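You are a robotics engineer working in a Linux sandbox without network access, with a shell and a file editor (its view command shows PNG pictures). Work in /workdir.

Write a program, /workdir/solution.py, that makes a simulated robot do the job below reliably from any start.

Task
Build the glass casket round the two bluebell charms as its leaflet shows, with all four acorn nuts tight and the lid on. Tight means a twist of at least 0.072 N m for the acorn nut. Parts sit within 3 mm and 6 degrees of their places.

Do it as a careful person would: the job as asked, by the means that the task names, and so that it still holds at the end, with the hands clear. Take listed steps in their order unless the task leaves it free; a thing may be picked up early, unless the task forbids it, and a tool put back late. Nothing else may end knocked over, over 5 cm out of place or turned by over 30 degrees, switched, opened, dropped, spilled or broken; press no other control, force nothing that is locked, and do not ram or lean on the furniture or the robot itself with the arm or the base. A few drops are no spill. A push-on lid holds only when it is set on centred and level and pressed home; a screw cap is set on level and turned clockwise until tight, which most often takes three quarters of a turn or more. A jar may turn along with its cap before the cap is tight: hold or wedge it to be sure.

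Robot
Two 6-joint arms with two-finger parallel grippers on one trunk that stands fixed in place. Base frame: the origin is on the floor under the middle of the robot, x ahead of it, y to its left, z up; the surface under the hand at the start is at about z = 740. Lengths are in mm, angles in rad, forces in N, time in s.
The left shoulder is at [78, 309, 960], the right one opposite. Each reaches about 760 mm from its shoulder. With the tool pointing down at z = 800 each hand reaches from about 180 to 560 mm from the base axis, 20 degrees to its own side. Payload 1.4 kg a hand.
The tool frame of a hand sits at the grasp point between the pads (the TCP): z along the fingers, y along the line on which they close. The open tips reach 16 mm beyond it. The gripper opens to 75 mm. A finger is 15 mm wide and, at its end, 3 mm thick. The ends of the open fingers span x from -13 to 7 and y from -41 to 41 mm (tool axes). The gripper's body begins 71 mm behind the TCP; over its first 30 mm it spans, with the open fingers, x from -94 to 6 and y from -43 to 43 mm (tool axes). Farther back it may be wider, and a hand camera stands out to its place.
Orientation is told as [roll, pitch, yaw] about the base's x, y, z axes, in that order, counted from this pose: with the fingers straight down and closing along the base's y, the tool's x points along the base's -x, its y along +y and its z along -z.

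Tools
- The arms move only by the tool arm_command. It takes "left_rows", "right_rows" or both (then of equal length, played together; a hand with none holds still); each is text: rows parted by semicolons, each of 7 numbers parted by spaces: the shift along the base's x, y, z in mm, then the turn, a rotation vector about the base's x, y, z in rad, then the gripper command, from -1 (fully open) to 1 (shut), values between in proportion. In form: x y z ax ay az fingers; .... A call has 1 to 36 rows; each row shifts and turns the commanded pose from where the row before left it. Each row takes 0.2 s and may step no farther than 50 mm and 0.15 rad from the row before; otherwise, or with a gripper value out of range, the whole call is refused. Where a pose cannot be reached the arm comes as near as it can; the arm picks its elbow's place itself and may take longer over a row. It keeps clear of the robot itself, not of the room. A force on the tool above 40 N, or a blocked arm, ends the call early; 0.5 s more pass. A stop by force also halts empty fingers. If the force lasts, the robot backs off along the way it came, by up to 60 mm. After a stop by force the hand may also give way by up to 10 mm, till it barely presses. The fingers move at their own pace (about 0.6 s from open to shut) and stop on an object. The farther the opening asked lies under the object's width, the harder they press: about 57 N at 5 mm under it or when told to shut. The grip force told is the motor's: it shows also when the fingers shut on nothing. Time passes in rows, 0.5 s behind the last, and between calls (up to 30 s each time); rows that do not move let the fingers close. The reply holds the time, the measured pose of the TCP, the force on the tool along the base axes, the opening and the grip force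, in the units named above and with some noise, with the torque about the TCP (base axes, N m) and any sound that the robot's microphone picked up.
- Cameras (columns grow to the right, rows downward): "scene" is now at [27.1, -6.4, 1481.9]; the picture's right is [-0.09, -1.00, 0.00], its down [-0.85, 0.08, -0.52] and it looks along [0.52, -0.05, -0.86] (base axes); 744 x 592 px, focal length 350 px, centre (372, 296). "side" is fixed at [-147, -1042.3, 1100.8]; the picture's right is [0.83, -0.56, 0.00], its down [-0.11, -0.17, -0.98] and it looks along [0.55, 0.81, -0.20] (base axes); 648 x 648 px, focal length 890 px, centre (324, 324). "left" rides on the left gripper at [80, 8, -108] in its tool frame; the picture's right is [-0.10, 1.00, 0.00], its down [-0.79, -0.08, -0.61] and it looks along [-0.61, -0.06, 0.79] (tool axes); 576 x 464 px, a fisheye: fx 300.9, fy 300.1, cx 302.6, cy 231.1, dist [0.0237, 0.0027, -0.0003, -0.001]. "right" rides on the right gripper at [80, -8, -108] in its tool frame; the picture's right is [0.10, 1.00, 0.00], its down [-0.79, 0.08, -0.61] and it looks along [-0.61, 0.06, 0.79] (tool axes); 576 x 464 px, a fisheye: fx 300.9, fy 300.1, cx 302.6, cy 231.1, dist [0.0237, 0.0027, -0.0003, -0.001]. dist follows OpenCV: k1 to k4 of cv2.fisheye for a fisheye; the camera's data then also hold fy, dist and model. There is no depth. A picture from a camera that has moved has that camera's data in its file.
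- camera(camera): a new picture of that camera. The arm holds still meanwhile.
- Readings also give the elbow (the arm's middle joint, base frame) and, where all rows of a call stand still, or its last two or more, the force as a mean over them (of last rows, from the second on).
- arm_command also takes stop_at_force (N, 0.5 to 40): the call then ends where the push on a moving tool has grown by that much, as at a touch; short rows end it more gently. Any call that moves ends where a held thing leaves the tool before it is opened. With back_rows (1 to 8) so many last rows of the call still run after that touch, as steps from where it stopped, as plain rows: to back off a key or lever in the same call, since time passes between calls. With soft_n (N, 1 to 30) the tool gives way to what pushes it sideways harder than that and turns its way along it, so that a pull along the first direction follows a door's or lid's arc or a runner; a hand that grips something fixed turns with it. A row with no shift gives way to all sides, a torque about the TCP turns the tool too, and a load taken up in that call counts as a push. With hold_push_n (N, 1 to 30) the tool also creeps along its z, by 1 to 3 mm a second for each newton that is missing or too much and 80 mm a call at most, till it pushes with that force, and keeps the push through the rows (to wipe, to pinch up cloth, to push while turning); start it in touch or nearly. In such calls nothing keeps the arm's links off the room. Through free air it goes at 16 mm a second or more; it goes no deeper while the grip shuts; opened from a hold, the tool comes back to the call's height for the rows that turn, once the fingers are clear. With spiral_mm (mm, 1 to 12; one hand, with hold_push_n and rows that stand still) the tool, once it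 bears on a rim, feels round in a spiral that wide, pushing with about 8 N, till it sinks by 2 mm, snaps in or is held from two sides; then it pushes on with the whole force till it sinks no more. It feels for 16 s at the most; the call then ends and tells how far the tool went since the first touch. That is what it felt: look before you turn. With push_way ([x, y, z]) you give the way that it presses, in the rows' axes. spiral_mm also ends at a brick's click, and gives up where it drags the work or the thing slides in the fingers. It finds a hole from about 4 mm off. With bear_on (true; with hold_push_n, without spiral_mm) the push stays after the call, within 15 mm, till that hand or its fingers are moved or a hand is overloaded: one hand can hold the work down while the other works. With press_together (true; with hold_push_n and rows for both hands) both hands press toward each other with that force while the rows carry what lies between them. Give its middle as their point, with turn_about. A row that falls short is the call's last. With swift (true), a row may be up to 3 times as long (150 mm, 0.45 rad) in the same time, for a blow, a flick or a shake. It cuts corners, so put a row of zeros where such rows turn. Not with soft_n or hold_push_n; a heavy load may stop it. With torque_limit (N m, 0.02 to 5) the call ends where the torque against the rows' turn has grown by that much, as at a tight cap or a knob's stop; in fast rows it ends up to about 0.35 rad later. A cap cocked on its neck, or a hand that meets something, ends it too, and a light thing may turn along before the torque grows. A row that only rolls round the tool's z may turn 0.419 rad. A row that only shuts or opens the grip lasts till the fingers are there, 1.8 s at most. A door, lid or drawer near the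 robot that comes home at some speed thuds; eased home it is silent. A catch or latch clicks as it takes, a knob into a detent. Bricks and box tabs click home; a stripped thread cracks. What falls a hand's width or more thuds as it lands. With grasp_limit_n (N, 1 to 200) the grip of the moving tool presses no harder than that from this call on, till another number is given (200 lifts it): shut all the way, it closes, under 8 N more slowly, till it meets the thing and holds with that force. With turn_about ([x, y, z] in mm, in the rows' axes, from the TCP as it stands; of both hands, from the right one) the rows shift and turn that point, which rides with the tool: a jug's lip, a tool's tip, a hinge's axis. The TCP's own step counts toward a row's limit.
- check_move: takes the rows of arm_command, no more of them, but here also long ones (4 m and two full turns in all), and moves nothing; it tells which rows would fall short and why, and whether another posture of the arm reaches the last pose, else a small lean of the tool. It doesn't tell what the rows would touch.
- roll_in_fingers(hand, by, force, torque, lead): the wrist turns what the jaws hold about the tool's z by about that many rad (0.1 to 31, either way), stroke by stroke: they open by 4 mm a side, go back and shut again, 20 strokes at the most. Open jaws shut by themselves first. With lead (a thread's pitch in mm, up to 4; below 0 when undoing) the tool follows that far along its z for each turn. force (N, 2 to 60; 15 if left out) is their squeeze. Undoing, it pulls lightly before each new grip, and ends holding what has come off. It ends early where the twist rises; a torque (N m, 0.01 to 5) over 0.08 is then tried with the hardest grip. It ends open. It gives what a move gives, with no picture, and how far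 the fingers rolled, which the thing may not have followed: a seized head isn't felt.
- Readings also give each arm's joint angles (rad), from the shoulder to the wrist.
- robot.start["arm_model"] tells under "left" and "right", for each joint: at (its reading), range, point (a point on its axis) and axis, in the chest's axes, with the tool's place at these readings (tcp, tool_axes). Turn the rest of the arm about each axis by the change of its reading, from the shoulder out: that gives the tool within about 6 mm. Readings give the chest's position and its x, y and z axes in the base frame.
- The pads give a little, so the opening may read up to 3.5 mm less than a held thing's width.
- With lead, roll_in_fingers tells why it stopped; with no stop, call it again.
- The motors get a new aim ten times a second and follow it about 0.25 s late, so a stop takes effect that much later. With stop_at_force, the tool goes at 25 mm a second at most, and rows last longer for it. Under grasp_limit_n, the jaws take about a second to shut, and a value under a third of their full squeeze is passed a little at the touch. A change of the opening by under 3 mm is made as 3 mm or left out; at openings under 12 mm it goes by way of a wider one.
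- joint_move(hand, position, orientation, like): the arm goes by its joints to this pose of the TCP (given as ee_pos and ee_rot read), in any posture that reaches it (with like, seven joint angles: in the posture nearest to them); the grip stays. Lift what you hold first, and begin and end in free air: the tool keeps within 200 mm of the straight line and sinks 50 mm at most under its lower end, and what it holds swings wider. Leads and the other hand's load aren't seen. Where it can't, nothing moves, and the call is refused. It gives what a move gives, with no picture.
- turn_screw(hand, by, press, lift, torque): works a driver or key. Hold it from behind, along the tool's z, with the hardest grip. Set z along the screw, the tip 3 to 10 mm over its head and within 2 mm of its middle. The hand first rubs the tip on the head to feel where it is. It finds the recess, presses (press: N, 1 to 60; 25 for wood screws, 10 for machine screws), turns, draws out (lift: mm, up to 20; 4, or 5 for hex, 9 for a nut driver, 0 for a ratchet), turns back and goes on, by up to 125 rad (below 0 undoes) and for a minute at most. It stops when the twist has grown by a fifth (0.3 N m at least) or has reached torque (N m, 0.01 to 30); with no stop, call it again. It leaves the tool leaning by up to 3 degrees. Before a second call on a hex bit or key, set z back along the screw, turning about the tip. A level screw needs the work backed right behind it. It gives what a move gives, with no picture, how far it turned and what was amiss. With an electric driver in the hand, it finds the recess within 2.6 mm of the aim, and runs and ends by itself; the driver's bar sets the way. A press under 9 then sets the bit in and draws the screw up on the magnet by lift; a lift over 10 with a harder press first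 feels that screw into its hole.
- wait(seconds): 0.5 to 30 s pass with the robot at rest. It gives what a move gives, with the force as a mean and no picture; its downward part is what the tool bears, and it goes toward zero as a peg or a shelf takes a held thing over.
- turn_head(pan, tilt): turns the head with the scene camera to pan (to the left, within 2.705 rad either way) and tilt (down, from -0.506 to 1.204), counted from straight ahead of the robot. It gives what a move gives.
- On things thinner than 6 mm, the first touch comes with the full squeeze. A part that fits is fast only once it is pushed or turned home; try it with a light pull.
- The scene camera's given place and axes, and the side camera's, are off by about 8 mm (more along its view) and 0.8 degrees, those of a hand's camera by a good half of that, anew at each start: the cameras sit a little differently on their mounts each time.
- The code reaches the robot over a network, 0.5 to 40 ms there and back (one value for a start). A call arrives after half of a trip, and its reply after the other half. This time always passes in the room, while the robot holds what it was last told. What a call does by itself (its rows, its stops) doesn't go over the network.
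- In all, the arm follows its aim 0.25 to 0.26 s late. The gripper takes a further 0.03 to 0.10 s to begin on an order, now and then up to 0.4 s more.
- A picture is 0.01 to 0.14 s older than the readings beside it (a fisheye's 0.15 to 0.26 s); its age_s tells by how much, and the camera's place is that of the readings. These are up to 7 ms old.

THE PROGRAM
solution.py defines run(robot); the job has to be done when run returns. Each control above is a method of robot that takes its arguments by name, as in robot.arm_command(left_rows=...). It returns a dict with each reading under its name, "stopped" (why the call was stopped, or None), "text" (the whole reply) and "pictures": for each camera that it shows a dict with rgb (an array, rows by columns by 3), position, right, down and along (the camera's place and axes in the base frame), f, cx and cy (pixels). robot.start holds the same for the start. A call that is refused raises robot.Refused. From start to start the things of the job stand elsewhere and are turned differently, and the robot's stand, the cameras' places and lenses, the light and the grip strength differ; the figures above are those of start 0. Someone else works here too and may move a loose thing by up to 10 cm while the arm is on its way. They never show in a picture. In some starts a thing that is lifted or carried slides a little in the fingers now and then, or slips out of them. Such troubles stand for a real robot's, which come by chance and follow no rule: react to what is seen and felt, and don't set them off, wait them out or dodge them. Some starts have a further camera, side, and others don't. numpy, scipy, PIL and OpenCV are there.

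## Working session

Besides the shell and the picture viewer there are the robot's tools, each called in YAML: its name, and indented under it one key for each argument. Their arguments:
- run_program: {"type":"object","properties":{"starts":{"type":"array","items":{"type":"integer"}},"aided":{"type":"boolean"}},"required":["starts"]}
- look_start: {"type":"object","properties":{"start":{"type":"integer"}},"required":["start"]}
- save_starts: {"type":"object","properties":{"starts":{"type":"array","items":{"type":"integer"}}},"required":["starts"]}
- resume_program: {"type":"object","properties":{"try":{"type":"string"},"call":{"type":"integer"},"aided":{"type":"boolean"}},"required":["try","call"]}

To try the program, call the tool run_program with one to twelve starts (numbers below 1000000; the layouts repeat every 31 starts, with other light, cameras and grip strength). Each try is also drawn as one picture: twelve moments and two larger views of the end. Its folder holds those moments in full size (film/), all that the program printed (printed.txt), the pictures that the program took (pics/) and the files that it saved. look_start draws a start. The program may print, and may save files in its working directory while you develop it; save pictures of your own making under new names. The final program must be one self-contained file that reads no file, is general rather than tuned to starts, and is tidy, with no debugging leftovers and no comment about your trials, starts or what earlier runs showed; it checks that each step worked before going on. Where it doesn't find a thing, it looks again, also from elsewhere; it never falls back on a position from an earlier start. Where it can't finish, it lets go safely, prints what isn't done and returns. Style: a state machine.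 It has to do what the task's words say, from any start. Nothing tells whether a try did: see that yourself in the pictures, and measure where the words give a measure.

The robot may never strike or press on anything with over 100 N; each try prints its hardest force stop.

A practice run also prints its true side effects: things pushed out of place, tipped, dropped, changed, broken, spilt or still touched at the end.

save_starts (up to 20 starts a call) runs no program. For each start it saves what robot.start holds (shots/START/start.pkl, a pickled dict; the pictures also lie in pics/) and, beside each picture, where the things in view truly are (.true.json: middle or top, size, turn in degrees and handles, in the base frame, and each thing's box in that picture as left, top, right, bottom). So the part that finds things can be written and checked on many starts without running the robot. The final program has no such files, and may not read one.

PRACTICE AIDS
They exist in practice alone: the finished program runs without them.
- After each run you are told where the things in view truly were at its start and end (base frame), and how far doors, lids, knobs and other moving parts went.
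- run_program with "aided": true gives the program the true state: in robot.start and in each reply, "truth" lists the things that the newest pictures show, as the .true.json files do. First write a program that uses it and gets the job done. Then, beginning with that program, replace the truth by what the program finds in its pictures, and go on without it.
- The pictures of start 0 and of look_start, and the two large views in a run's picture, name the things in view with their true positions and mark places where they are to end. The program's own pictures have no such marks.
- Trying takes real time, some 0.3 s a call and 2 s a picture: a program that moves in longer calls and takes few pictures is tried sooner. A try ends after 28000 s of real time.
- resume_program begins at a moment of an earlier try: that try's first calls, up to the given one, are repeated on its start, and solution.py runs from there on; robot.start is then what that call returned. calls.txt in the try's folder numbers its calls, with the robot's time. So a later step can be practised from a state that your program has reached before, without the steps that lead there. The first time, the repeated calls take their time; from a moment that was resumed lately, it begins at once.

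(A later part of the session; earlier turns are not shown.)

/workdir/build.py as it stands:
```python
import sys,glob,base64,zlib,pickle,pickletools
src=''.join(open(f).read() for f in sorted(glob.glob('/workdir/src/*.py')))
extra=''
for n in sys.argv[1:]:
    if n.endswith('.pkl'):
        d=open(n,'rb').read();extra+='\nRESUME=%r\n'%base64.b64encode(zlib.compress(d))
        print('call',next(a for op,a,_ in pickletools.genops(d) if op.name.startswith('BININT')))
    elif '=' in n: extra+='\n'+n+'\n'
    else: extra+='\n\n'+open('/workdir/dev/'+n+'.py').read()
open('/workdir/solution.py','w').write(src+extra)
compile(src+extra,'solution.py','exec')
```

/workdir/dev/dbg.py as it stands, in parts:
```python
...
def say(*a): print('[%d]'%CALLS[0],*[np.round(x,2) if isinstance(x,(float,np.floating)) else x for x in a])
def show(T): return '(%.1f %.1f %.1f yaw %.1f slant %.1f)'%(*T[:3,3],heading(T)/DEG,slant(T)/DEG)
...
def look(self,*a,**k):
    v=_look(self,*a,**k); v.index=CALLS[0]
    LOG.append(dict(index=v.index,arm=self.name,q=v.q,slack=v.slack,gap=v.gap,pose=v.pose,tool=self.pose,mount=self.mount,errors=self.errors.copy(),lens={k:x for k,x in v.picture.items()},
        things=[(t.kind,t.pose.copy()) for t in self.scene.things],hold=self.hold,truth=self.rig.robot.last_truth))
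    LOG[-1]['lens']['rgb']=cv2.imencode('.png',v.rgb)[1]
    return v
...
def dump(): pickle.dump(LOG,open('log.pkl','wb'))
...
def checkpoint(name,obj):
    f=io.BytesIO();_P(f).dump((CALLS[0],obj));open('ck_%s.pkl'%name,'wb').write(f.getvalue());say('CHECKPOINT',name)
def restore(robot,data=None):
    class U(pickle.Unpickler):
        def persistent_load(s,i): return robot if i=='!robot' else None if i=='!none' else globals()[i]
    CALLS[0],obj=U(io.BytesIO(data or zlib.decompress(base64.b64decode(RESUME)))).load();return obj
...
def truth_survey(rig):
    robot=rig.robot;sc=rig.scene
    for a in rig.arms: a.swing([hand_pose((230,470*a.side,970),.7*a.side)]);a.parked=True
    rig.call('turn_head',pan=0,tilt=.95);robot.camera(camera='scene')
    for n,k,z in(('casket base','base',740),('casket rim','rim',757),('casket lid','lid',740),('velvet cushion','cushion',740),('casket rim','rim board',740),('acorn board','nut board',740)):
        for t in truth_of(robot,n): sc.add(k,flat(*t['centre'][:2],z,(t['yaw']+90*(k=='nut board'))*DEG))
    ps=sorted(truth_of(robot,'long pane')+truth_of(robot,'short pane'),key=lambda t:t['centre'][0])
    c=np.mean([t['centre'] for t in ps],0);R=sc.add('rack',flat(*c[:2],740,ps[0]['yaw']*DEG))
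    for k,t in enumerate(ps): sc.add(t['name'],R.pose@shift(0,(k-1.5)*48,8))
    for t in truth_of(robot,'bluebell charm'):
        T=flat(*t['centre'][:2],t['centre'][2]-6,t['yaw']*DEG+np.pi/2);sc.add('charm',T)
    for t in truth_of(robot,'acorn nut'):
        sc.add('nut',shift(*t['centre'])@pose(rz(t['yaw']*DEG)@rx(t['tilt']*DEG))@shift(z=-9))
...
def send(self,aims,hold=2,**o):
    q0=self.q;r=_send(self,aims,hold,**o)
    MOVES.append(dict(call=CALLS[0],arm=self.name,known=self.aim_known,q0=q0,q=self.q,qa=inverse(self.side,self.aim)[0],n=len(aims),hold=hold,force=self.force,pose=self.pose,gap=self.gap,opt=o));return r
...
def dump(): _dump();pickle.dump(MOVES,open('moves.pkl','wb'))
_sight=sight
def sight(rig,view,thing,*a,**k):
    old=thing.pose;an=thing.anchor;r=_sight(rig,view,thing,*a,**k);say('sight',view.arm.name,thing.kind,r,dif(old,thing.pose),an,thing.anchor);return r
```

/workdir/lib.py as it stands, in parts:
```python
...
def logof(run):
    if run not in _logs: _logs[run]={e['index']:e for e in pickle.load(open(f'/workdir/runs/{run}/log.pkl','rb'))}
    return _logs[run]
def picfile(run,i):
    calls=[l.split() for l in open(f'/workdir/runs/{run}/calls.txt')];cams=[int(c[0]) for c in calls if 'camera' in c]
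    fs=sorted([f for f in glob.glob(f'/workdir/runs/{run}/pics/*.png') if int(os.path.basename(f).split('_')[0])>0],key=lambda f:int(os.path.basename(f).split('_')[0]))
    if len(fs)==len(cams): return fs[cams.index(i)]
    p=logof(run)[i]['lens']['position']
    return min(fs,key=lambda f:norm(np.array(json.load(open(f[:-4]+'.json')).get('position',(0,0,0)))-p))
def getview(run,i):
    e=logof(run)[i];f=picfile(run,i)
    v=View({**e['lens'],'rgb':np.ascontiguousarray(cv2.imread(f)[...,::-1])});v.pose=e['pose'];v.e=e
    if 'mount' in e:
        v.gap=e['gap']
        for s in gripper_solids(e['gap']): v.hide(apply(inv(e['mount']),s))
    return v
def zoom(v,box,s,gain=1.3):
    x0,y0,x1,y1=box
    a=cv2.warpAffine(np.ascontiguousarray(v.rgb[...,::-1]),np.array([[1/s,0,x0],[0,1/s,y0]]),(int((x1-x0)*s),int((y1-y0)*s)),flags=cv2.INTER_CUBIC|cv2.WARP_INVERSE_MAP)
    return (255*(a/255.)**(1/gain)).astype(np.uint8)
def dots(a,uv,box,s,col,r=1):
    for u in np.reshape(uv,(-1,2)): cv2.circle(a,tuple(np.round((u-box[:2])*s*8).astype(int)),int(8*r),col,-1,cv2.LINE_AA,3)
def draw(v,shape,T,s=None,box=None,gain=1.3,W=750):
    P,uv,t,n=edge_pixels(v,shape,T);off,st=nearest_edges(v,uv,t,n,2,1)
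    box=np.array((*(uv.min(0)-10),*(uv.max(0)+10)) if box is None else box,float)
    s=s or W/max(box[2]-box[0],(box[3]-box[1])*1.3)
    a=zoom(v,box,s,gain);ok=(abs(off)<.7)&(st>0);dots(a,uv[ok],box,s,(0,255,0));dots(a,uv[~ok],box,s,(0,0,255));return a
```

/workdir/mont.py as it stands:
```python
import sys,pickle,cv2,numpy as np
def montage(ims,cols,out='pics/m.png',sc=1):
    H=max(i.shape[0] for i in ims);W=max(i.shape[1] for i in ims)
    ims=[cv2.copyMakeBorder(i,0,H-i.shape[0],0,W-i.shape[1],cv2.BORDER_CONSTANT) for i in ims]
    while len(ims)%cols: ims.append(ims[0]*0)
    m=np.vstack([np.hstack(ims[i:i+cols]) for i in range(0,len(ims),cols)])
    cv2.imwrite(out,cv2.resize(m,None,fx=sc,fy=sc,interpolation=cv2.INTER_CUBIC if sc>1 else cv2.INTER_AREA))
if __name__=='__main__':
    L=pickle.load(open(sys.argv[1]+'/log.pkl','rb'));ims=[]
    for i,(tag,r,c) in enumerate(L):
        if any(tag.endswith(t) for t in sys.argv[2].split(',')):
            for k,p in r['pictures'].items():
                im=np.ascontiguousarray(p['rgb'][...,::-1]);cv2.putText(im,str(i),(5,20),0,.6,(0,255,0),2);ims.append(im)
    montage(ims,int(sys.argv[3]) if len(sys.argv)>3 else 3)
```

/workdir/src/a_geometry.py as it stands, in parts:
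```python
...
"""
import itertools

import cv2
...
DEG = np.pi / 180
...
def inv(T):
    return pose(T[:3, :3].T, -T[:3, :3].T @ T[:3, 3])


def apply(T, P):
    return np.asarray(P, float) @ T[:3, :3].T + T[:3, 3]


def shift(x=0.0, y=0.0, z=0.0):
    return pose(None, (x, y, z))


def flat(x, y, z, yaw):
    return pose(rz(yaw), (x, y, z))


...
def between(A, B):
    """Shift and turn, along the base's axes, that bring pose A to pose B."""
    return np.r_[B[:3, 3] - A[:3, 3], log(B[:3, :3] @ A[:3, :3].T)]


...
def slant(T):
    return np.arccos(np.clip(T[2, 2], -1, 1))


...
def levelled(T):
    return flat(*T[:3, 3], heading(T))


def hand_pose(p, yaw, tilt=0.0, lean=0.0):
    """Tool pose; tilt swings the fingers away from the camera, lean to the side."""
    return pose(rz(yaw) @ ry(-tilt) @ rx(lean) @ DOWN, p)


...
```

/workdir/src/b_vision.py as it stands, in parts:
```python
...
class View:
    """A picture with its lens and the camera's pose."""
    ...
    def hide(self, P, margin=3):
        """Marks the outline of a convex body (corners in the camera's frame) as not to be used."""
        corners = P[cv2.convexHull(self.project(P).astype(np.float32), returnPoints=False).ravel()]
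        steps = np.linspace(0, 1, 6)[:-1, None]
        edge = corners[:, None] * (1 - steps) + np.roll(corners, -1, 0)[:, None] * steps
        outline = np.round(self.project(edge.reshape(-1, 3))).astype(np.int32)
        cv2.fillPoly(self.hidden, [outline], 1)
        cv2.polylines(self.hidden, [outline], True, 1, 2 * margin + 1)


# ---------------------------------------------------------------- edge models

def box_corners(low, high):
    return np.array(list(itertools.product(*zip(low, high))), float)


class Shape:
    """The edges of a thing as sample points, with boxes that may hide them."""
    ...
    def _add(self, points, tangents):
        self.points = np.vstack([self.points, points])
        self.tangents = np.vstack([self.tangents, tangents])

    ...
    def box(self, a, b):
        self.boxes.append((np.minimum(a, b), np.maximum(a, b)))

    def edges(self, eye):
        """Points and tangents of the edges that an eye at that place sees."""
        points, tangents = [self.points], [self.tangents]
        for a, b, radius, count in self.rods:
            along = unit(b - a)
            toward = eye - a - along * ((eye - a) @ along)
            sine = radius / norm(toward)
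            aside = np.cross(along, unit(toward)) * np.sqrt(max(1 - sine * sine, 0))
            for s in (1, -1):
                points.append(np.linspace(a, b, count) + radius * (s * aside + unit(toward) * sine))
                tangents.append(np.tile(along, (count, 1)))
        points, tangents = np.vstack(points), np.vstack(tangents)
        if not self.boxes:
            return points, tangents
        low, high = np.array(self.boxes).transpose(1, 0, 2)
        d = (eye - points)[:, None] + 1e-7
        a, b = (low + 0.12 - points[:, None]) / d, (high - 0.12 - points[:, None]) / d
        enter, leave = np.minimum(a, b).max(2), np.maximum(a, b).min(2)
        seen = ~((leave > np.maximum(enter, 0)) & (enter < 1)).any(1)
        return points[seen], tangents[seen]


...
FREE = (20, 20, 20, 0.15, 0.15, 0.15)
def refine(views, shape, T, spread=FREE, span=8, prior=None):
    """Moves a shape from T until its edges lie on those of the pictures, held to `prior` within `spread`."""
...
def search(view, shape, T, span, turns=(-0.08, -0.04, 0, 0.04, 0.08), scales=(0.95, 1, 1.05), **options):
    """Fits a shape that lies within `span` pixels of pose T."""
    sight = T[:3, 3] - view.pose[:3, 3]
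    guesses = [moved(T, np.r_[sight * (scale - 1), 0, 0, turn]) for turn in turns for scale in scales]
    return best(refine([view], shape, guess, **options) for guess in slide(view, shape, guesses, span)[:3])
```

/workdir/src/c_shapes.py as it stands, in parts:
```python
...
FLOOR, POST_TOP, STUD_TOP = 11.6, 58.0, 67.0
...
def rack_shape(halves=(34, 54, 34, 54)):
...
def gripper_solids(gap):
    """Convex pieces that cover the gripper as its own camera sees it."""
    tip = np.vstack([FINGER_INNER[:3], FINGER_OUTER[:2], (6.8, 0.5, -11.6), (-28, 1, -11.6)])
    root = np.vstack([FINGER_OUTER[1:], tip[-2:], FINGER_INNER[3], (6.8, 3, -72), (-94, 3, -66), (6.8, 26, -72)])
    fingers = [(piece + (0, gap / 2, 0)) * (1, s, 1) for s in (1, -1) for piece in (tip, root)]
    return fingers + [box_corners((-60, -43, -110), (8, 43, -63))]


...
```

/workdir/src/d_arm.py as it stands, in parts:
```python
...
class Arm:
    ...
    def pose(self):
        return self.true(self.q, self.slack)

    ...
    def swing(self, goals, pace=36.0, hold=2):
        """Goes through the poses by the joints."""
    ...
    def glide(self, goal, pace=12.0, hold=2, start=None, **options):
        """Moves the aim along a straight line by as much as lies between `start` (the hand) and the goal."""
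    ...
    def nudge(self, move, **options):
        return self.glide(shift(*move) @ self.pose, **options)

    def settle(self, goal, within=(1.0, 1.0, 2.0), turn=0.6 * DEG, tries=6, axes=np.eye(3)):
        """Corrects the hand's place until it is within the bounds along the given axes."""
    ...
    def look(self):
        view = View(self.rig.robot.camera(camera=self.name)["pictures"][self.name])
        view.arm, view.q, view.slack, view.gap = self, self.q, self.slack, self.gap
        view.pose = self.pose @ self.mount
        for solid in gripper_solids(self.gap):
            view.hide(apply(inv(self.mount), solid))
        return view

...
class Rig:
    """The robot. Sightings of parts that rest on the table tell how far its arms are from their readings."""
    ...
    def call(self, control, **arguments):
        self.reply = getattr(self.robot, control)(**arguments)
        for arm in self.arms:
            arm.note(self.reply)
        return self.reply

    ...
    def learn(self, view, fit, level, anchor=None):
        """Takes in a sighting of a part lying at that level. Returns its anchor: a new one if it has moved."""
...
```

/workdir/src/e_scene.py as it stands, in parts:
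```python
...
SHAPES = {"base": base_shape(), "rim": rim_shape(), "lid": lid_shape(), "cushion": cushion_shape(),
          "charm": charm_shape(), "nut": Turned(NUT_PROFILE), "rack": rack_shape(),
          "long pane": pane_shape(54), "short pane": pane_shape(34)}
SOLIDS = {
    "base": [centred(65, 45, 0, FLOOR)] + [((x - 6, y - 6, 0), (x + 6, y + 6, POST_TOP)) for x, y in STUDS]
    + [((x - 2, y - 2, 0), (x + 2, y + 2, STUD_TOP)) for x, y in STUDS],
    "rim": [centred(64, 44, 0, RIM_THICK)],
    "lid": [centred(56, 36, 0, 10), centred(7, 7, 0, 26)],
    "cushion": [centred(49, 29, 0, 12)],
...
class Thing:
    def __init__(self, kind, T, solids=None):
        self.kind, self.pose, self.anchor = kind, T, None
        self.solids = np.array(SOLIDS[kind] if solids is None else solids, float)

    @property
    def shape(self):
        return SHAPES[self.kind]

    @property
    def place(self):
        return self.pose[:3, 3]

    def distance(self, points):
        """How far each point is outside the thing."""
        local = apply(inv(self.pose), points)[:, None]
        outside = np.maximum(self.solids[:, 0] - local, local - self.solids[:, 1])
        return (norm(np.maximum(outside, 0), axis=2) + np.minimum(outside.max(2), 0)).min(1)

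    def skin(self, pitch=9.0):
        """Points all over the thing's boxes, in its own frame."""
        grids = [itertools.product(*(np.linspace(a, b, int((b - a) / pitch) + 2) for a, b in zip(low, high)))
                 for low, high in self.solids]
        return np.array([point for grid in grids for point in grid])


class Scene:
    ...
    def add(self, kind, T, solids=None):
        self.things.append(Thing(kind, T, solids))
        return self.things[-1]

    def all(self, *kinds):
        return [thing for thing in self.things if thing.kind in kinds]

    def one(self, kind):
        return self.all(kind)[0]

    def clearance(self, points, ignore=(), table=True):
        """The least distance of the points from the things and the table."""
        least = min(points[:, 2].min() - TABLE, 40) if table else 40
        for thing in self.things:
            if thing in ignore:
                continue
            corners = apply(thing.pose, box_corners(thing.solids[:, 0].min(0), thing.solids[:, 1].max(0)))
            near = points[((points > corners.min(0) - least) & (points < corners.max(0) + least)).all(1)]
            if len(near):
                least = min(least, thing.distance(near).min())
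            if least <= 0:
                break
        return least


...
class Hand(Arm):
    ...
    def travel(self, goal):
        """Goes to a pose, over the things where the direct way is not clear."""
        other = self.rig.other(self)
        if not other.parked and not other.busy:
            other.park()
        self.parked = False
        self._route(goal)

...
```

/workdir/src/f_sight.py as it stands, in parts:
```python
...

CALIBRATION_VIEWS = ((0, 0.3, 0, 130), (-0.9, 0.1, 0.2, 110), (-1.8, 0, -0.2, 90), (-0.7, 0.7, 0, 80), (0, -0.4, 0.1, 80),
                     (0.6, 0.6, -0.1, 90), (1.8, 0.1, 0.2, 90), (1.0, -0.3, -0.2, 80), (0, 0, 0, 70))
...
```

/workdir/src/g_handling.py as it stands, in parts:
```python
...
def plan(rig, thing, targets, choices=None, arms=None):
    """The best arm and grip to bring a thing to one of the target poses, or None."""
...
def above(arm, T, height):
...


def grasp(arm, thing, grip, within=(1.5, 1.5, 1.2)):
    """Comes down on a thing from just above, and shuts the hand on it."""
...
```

```bash
cd /workdir; python3 - <<'E'
s=open('lib.py').read()
a=s.index('def picfile');b=s.index('def zoom')
s=s[:a]+'''def getview(run,i):
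    e=logof(run)[i]
    if 'rgb' not in e['lens']: return oldview(run,i)
    v=View({**e['lens'],'rgb':cv2.imdecode(e['lens']['rgb'],1)});v.pose=e['pose'];v.e=e;v.gap=e['gap'];v.tool=e['tool'];v.index=i
    v.things={}
    for k,T in e['things']: v.things.setdefault(k,[]).append(T)
    for s in gripper_solids(e['gap']): v.hide(apply(inv(e['mount']),s))
    return v
def dif(A,B):
    e=between(A,B);return '(%.2f %.2f %.2f | %.2f %.2f %.2f)'%(*e[:3],*e[3:]/DEG)
def bgr(v): return np.ascontiguousarray(v.rgb[...,::-1])
def sheet(run,idx,cols=3,sc=1):
    ims=[]
    for i in idx or logof(run):
        a=bgr(getview(run,i));cv2.putText(a,str(i),(5,22),0,.7,(0,0,255),2);ims.append(a)
    montage(ims,cols,sc=sc)
'''+s[a:b].replace('def getview','def oldview')+s[b:]
open('lib.py','w').write(s)
E
python3 -c "
from lib import *
sheet('013_start3',[53,63,69,72,74,82])"
```

```text
(no output)
```

View /workdir/pics/m.png

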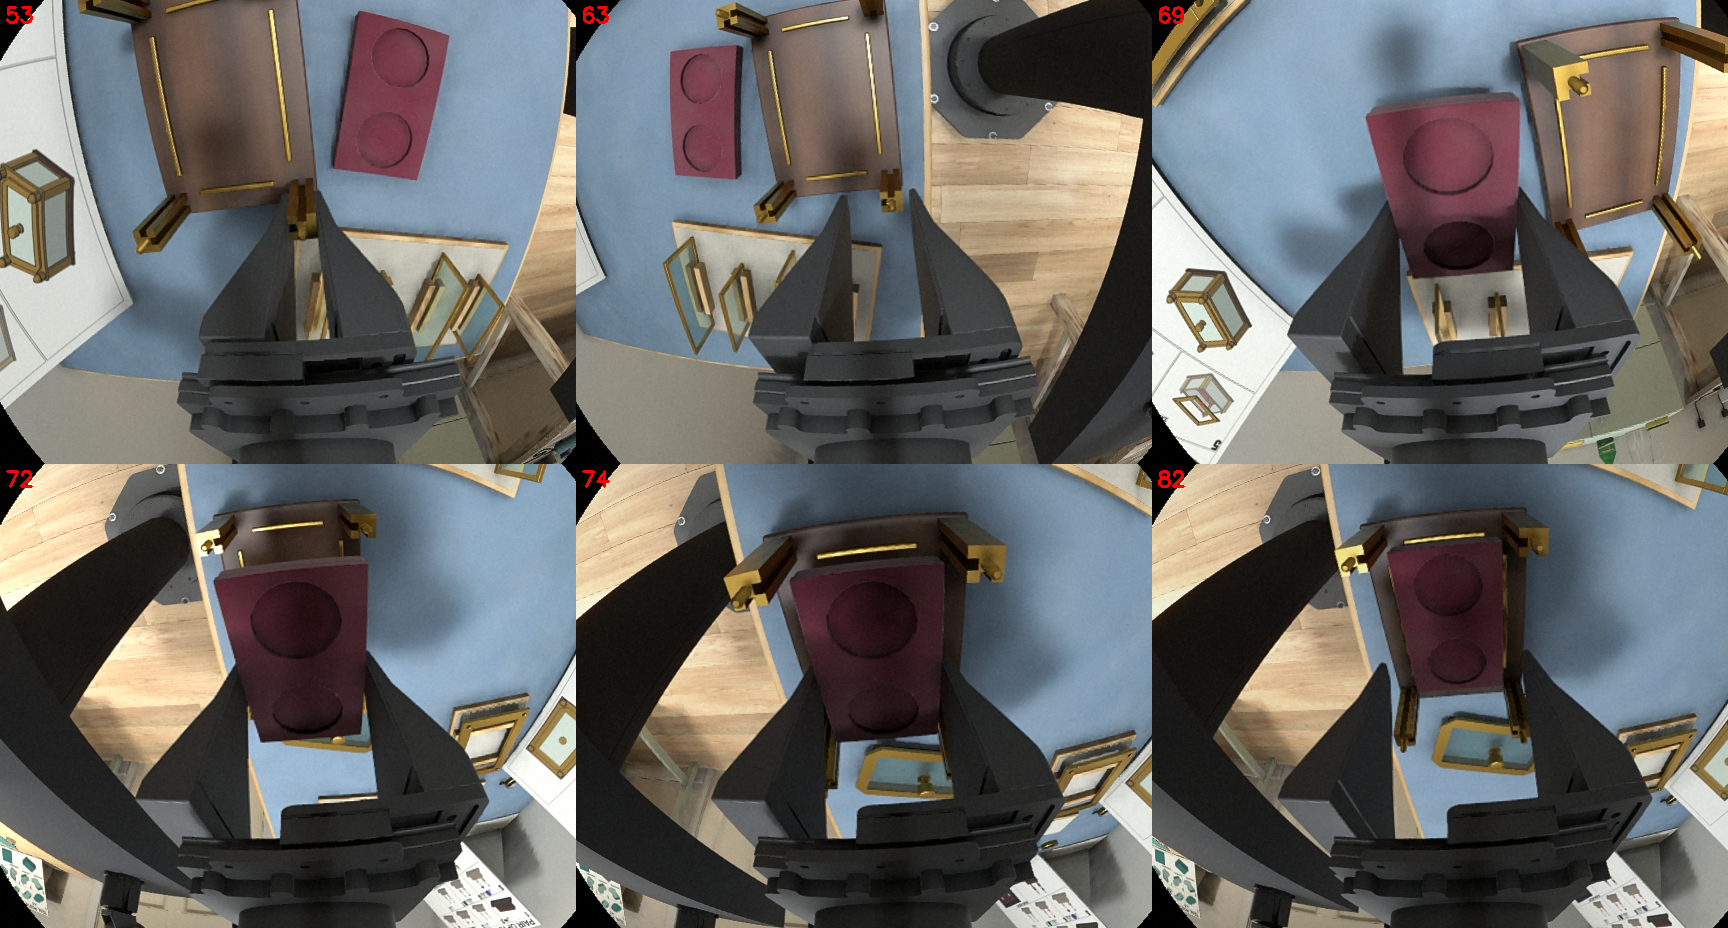

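```bash
cd /workdir; python3 -c "
from lib import *
R='013_start3';ims=[]
for i,k in ((65,'cushion'),(69,'cushion'),(74,'base'),(82,'cushion')):
    v=getview(R,i);T=v.things[k][0]
    if i==69: T=v.tool@v.e['hold']
    if i==82: T=v.things['base'][0]@flat(0,0,FLOOR,np.pi)
    f=search(v,SHAPES[k],T,10);print(i,f.score,dif(T,f.pose));ims.append(draw(v,SHAPES[k],f.pose,gain=1.8,W=800))
montage(ims,2)"
```

```text
65 0.46431730891719547 (1.66 -0.01 0.11 | -0.17 -0.22 -0.09)
69 0.49931436380262534 (-0.15 -1.54 0.44 | 0.13 -0.54 -0.05)
74 0.3970432261440143 (0.25 -0.01 1.77 | -0.25 0.34 -0.10)
82 0.28834258868423324 (0.05 1.75 7.29 | -4.13 -1.30 0.55)
```

View /workdir/pics/m.png

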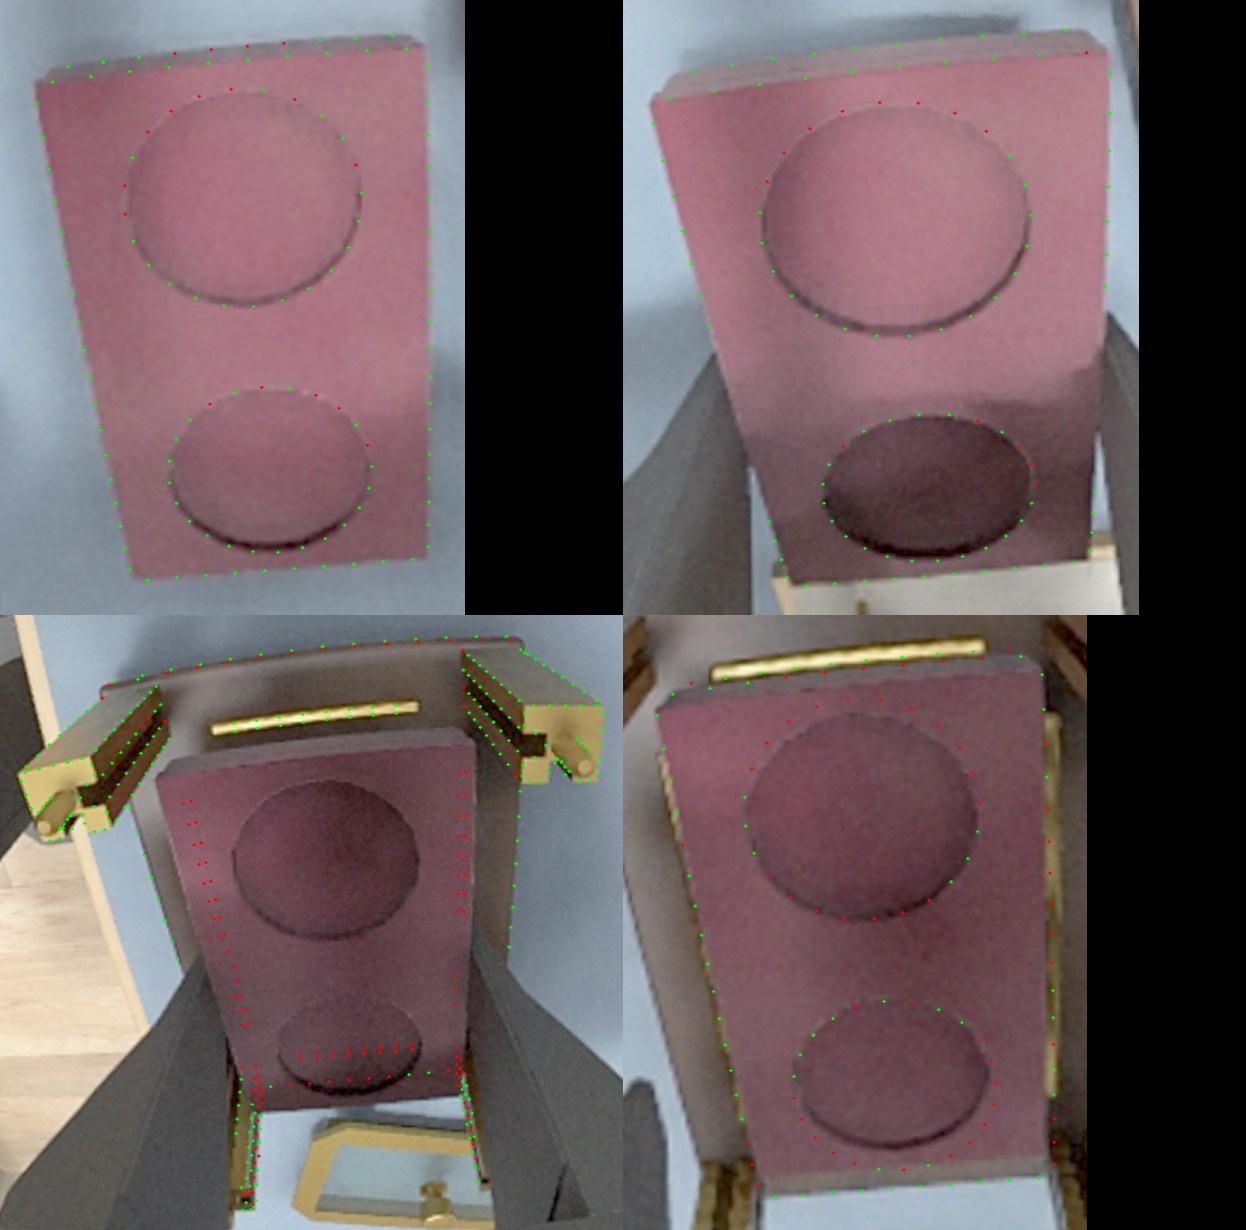

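```bash
cd /workdir; python3 - <<'E'
s=open('src/b_vision.py').read()
s=s.replace('''        cv2.polylines(self.hidden, [outline], True, 1, 2 * margin + 1)
''','''        cv2.polylines(self.hidden, [outline], True, 1, 2 * margin + 1)

    def without(self, *bodies, margin=3):
        """The same view with the outlines of convex bodies (corners in the base frame) left out."""
        view = copy.copy(self)
        view.hidden, view.maps = self.hidden.copy(), None
        for body in bodies:
            view.hide(apply(inv(self.pose), body), margin)
        return view
''')
s=s.replace('''    def edges(self, eye):
        """Points and tangents of the edges that an eye at that place sees."""''','''    def join(self, other, T, edges=True):
        """Takes in another shape that sits square to this one, at pose T."""
        for corners in other.boxes:
            self.box(*apply(T, corners))
        if edges:
            self._add(apply(T, other.points), other.tangents @ T[:3, :3].T)
            self.rods += [(*apply(T, (a, b)), radius, count) for a, b, radius, count in other.rods]
        return self

    def edges(self, eye):
        """Points and tangents of the edges that an eye at that place sees."""''')
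open('src/b_vision.py','w').write(s)
s=open('src/a_geometry.py').read()
s=s.replace("import itertools\n","import copy\nimport itertools\n")
open('src/a_geometry.py','w').write(s)
s=open('src/e_scene.py').read()
s=s.replace('''        self.kind, self.pose, self.anchor = kind, T, None
        self.solids = np.array(SOLIDS[kind] if solids is None else solids, float)

    @property
    def shape(self):
        return SHAPES[self.kind]
''','''        self.kind, self.pose, self.anchor = kind, T, None
        self.solids = np.array(SOLIDS[kind] if solids is None else solids, float)
        self.parts = {}

    parts = {}

    @property
    def shape(self):
        if not self.parts:
            return SHAPES[self.kind]
        shape = Shape().join(SHAPES[self.kind], np.eye(4))
        for part, seat in self.parts.items():
            shape.join(part.shape, seat, edges=part.kind == "rim")
        return shape

    def put(self, T):
        """Sets the pose of the thing and of the parts that it carries."""
        self.pose = T
        for part, seat in self.parts.items():
            part.pose = T @ seat

    def corners(self):
        return apply(self.pose, box_corners(self.solids[:, 0].min(0), self.solids[:, 1].max(0)))
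''')
s=s.replace('''            corners = apply(thing.pose, box_corners(thing.solids[:, 0].min(0), thing.solids[:, 1].max(0)))
''','''            corners = thing.corners()
''')
s=s.replace('''"rack": rack_shape(),''','''"rack": rack_shape((0, 0, 0, 0)),''')
s=s.replace('''edges=part.kind == "rim")''','''edges=part.kind == "rim" or self.kind == "rack")''')
open('src/e_scene.py','w').write(s)
s=open('src/f_sight.py').read()
a=s.index('def sight');b=s.index('CALIBRATION_VIEWS')
s=s[:a]+'''RESTING = (20, 20, 0.2, 0.002, 0.002, 0.15)


def sight(rig, view, thing, span=12, least=0.3):
    """Fits a part that stands level on the table or its board, and learns from it. Tells whether it was found."""
    shape, level, held = thing.shape, thing.place[2], view.arm.held
    clear = view if held is None else view.without(held.corners())
    fit = search(clear, shape, thing.pose, span)
    if fit.score < least or slant(fit.pose) > 12 * DEG:
        return False
    thing.anchor = rig.learn(view, fit, level if thing.anchor is None else rig.anchors[thing.anchor][2], thing.anchor)
    for other in rig.scene.things:
        if other.anchor is not None:
            other.put(flat(*rig.anchors[other.anchor]))
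    clear.pose = view.pose
    thing.put(levelled(refine([clear], shape, fit.pose, RESTING, 3, thing.pose).pose))
    return True


'''+s[b:]
s=s.replace("def sight(rig, view, thing, span=12, least=0.3):","def sight(rig, view, thing, span=12, least=0.3):")
open('src/f_sight.py','w').write(s)
s=open('src/d_arm.py').read()
s=s.replace('''        view.pose = self.pose @ self.mount
''','''        view.pose = self.pose @ self.mount
        if self.held is not None:
            self.held.put(self.pose @ self.hold)
''')
open('src/d_arm.py','w').write(s)
s=open('dev/dbg.py').read()
s=s.replace("    for k,t in enumerate(ps): sc.add(t['name'],R.pose@shift(0,(k-1.5)*48,8))","    for k,t in enumerate(ps): R.parts[sc.add(t['name'],R.pose@shift(0,(k-1.5)*48,8))]=shift(0,(k-1.5)*48,8)")
open('dev/dbg.py','w').write(s)
E
cat > dev/x4.py <<'E'
def inhand(a,v,spread=FREE):
    f=refine([v],a.held.shape,a.pose@a.hold,spread,6);say('in hand',f.score,f.count,dif(a.pose@a.hold,f.pose));return f
@guarded
def run(robot):
    rig=restore(robot);sc=rig.scene
    B=sc.one('base');C=sc.one('cushion');R=sc.one('rack');B.parts={C:flat(0,0,FLOOR,np.pi)}
    ps=sc.all('long pane','short pane');R.parts={p:shift(0,(k-1.5)*48,8) for k,p in enumerate(ps)};R.put(R.pose)
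    P=ps[1];seat=flat(0,-37,FLOOR,0)
    p=plan(rig,P,[B.pose@seat@flat(0,0,0,d) for d in (0,np.pi)]);a,g=p.arm,p.grip;seat=inv(B.pose)@p.target
    say('plan',a.name,'tilt',g.tilt/DEG,'cost',p.cost,show(p.target))
    a.grip=1-g.opening/37.5
    a.travel(above(a,P.pose@g.pose,45));v=a.look();sight(rig,v,R)
    f=refine([v],P.shape,P.pose,(2,2,.1,.02,.02,.005),4);say('pane',f.score,f.count,dif(P.pose,f.pose))
    grasp(a,P,g);say('gap',a.gap,'at',dif(P.pose@g.pose,a.pose));del R.parts[P];a.look()
    a.nudge((0,0,40));say('gap',a.gap,a.force);v=a.look();sight(rig,v,R);inhand(a,v)
    up=POST_TOP-FLOOR
    a.travel(above(a,B.pose@seat@inv(a.hold),up+30));v=a.look();sight(rig,v,B);inhand(a,v)
    checkpoint('over',(rig,P,seat))
    a.glide(above(a,B.pose@seat@inv(a.hold),up+4));v=a.look();sight(rig,v,B);inhand(a,v)
    say(a.settle(above(a,B.pose@seat@inv(a.hold),up+2),(.3,.3,1.5),.25*DEG,10),dif(above(a,B.pose@seat@inv(a.hold),up),a.pose))
    v=a.look();sight(rig,v,B);inhand(a,v);say(dif(above(a,B.pose@seat@inv(a.hold),up),a.pose))
    for i in range(4):
        a.nudge((0,0,-3),hold=1);say(dif(above(a,B.pose@seat@inv(a.hold),up),a.pose),a.force)
    v=a.look();sight(rig,v,B)
    a.send([],hold=3,hold_push_n=3,spiral_mm=3);print(rig.reply['text'])
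    say(dif(above(a,B.pose@seat@inv(a.hold),up),a.pose),a.force)
    v=a.look();sight(rig,v,B)
E
python3 build.py dbg x4 runs/013_start3/ck_cushion.pkl
```

```text
call 82
```

resume_program:
  try: "013_start3"
  call: 82
  aided: true

```text
start 3: the program ran to its end; ended at 200 s after 25 calls; force stops 0; side effects: casket pane is still touched; picture: runs/014_start3/film.png
truly, at the start (base frame, mm): casket base middle [569.0, 60.0, 773.0], turned 93.0 degrees; velvet cushion middle [460.0, 72.0, 746.0], turned 80.0 degrees; bluebell charm middle [715.0, -251.0, 746.0], turned 82.0 degrees; bluebell charm middle [660.0, -382.0, 746.0], turned 86.0 degrees; long pane middle [509.0, 225.0, 771.0], turned -100.0 degrees; short pane middle [462.0, 233.0, 771.0], turned -100.0 degrees; long pane middle [414.0, 241.0, 771.0], turned -100.0 degrees; short pane middle [367.0, 249.0, 771.0], turned -100.0 degrees; casket rim middle [586.0, -115.0, 759.0], turned -81.0 degrees; casket lid middle [398.0, -65.0, 753.0], turned 165.0 degrees; acorn nut middle [422.0, -248.0, 754.0], turned 59.0 degrees; acorn nut middle [353.0, -335.0, 747.0], turned 147.0 degrees; acorn nut middle [492.0, -306.0, 746.0], turned -142.0 degrees; acorn nut middle [530.0, -209.0, 749.0], turned 82.0 degrees; acorn board middle [514.0, -260.0, 744.0], turned -92.0 degrees; fluted bead middle [460.0, -395.0, 752.0], turned 0.0 degrees
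truly, at the end (base frame, mm): casket base middle [367.0, 76.0, 773.0], turned 92.0 degrees; velvet cushion middle [366.0, 77.0, 760.0], turned -88.0 degrees; bluebell charm middle [715.0, -251.0, 746.0], turned 82.0 degrees; bluebell charm middle [660.0, -382.0, 746.0], turned 86.0 degrees; long pane middle [509.0, 225.0, 771.0], turned -99.0 degrees; short pane middle [462.0, 233.0, 771.0], turned -99.0 degrees; long pane middle [404.0, 77.0, 775.0], turned -88.0 degrees; short pane middle [367.0, 249.0, 771.0], turned -99.0 degrees; casket rim middle [586.0, -115.0, 759.0], turned -81.0 degrees; casket lid middle [398.0, -65.0, 753.0], turned 165.0 degrees; acorn nut middle [422.0, -248.0, 754.0], turned 59.0 degrees; acorn nut middle [353.0, -335.0, 747.0], turned 147.0 degrees; acorn nut middle [492.0, -306.0, 746.0], turned -142.0 degrees; acorn nut middle [530.0, -209.0, 749.0], turned 82.0 degrees; pane board middle [438.0, 237.0, 750.0], turned -99.0 degrees; rim board middle [586.0, -115.0, 748.0], turned -81.0 degrees
[82] plan left tilt 0.0 cost 0.0 (396.8 86.0 751.6 yaw -85.7 slant 0.0)
[84] sight left rack True (-0.84 -0.23 0.13 | 0.00 0.00 -0.05) 0 0
[84] pane 0.57 56 (-0.10 -0.28 -0.00 | 0.15 -0.04 -0.14)
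[87] gap 2.1 at (0.30 -0.16 -0.28 | -0.10 -0.47 0.04)
[89] gap 2.1 [ 0.4 -0.5 -1.7]
[90] sight left rack True (0.77 -0.10 0.31 | 0.00 0.00 0.08) 0 0
[90] in hand 0.48 34 (-4.64 -10.22 -13.38 | -1.08 2.94 0.59)
[92] sight left base True (0.78 0.35 0.47 | 0.00 0.00 0.03) 5 5
[92] in hand 0.36 34 (-0.08 -0.96 -6.62 | 2.11 -0.62 -0.06)
[92] CHECKPOINT over
[94] sight left base True (-0.47 -0.12 0.04 | 0.00 0.00 -0.01) 5 5
[94] in hand 0.34 33 (-0.12 2.70 -0.74 | 4.39 -0.54 -0.72)
[99] True (-0.29 0.05 1.43 | 0.04 0.12 -0.01)
[100] sight left base True (-0.45 0.37 0.05 | 0.00 0.00 -0.05) 5 5
[100] in hand 0.4 33 (0.06 1.99 9.14 | 3.74 -0.38 -0.38)
[100] (0.12 -0.44 1.27 | 0.06 0.09 0.04)
[101] (0.93 -0.86 0.52 | -0.04 -0.14 0.06) [ 0.2 -1.3 -0.5]
[102] (0.68 -0.60 -1.37 | -0.10 -0.08 0.05) [0.2 0.  1. ]
[103] (0.55 -0.35 -2.77 | -0.10 -0.20 0.13) [1.  0.2 0.2]
[104] (0.41 -0.47 -5.47 | -0.21 -0.20 0.07) [ 0.9 -1.1  0.2]
[105] sight left base True (0.60 -0.71 -0.04 | 0.00 0.00 0.08) 5 5
time: 200.3
left_ee_pos: [402.6, 67.4, 799.7]
left_ee_rot: [0.051, -0.045, -1.571]
left_force: [-0.1, -2.5, 4.4]
left_mean force: [-0.72, 0.55, 4.34]
left_wrist_torque: [0.29, 0.01, 0.1]
left_finger_gap: 2.1
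left_grip_force: 36.2
left_joint angles: [0.677, 0.742, 0.0, 1.536, 0.796, 1.567, -0.892]
left_elbow: [213.9, 176.0, 1155.0]
right_ee_pos: [222.4, -468.6, 969.2]
right_ee_rot: [0.028, 0.042, -0.736]
right_force: [0.2, -0.3, 0.3]
right_mean force: [0.28, -0.12, -0.12]
right_wrist_torque: [0.0, -0.04, -0.02]
right_finger_gap: 75.0
right_grip_force: 0.0
right_joint angles: [-0.808, 0.063, 0.0, 1.812, 1.311, 1.546, -0.072]
right_elbow: [84.9, -326.2, 1222.9]
left joints allow a turn about the tool's z of: [1.047, -2.967]
the left tool went since the first touch: [0.3, -0.1, -0.4]
chest position: [-0.2, 0.0, 960.0]
chest axes: [[1.0, 0.0, 0.0001], [0.0, 1.0, 0.0], [-0.0001, 0.0, 1.0]]
head pan, tilt: [0.0, 0.951]
[106] (1.45 -0.26 -46.65 | -0.49 -0.82 -0.97) [-0.1 -2.5  4.4]
[107] sight left base True (1.73 0.34 -0.36 | 0.00 0.00 -0.86) 5 5
[107] real time 57.98
```

```bash
cd /workdir; python3 -c "
from lib import *
sheet('014_start3',[84,88,92,100,105,107])"
```

```text
(no output)
```

View /workdir/pics/m.png

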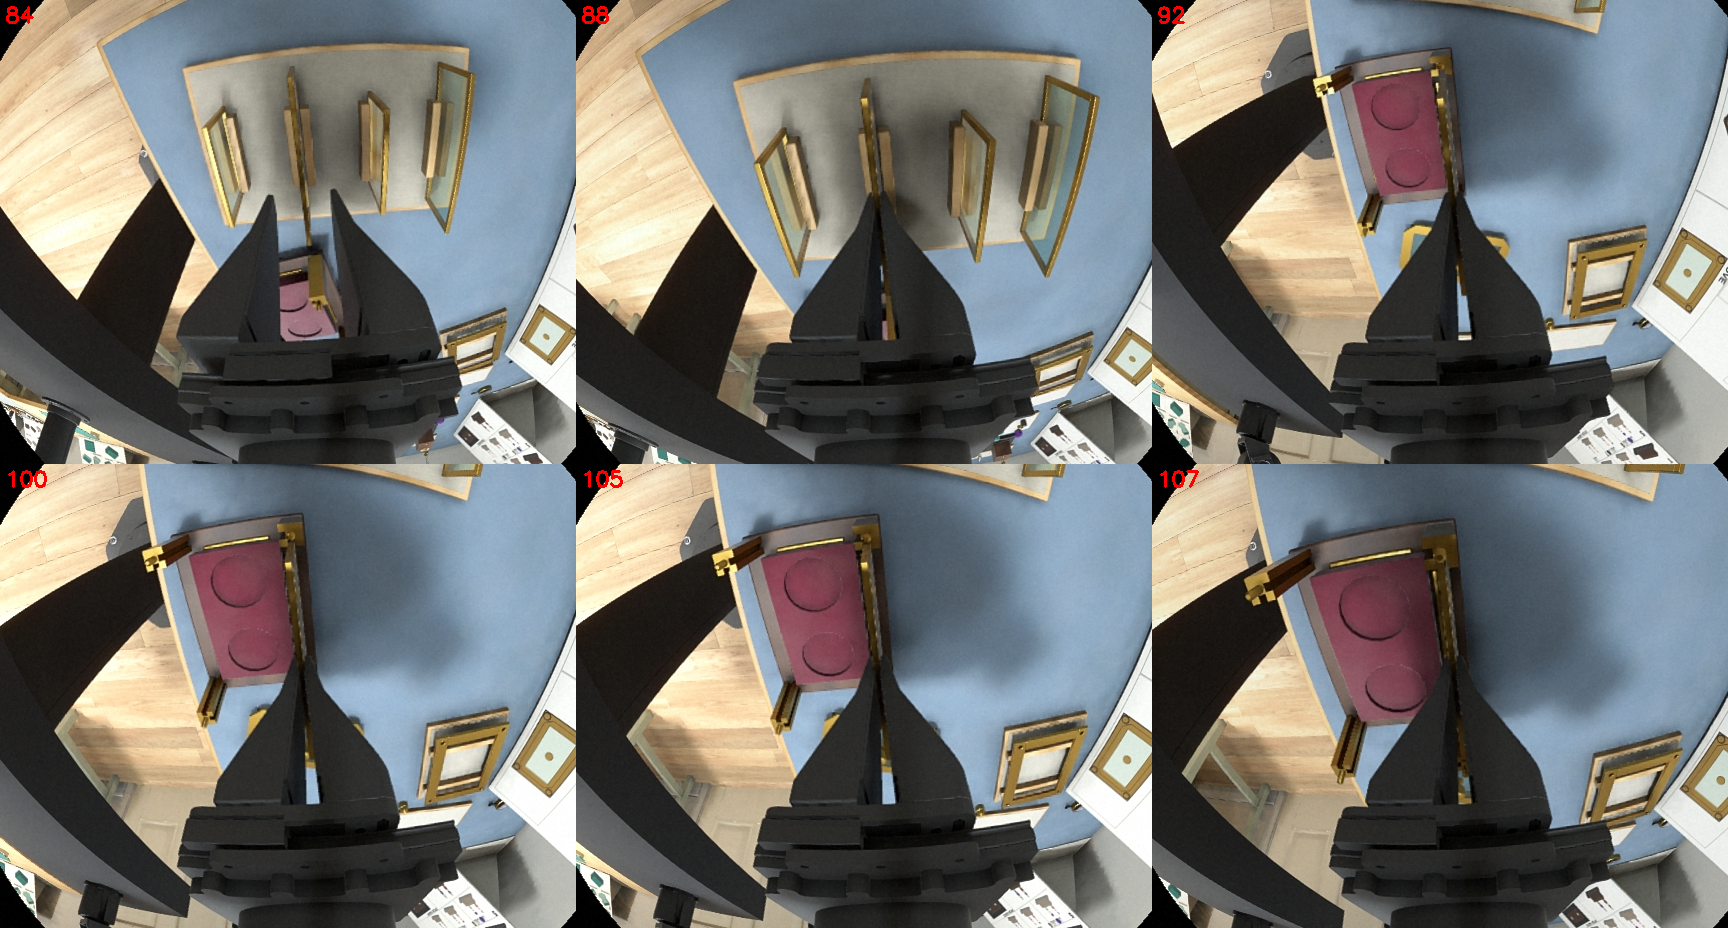

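```bash
cd /workdir
cat > dev/x5.py <<'E'
@guarded
def run(robot):
    rig=Rig(robot)
    for a in rig.arms: a.swing([hand_pose((200,500*a.side,1000),.95*a.side)])
    out=[]
    for pan,tilt in((0,.95),(-.3,.95)):
        rig.call('turn_head',pan=pan,tilt=tilt);r=robot.camera(camera='scene');out.append((r['pictures']['scene'],r['truth']))
    pickle.dump(out,open('scene.pkl','wb'))
E
python3 build.py dbg x5
```

```text
(no output)
```

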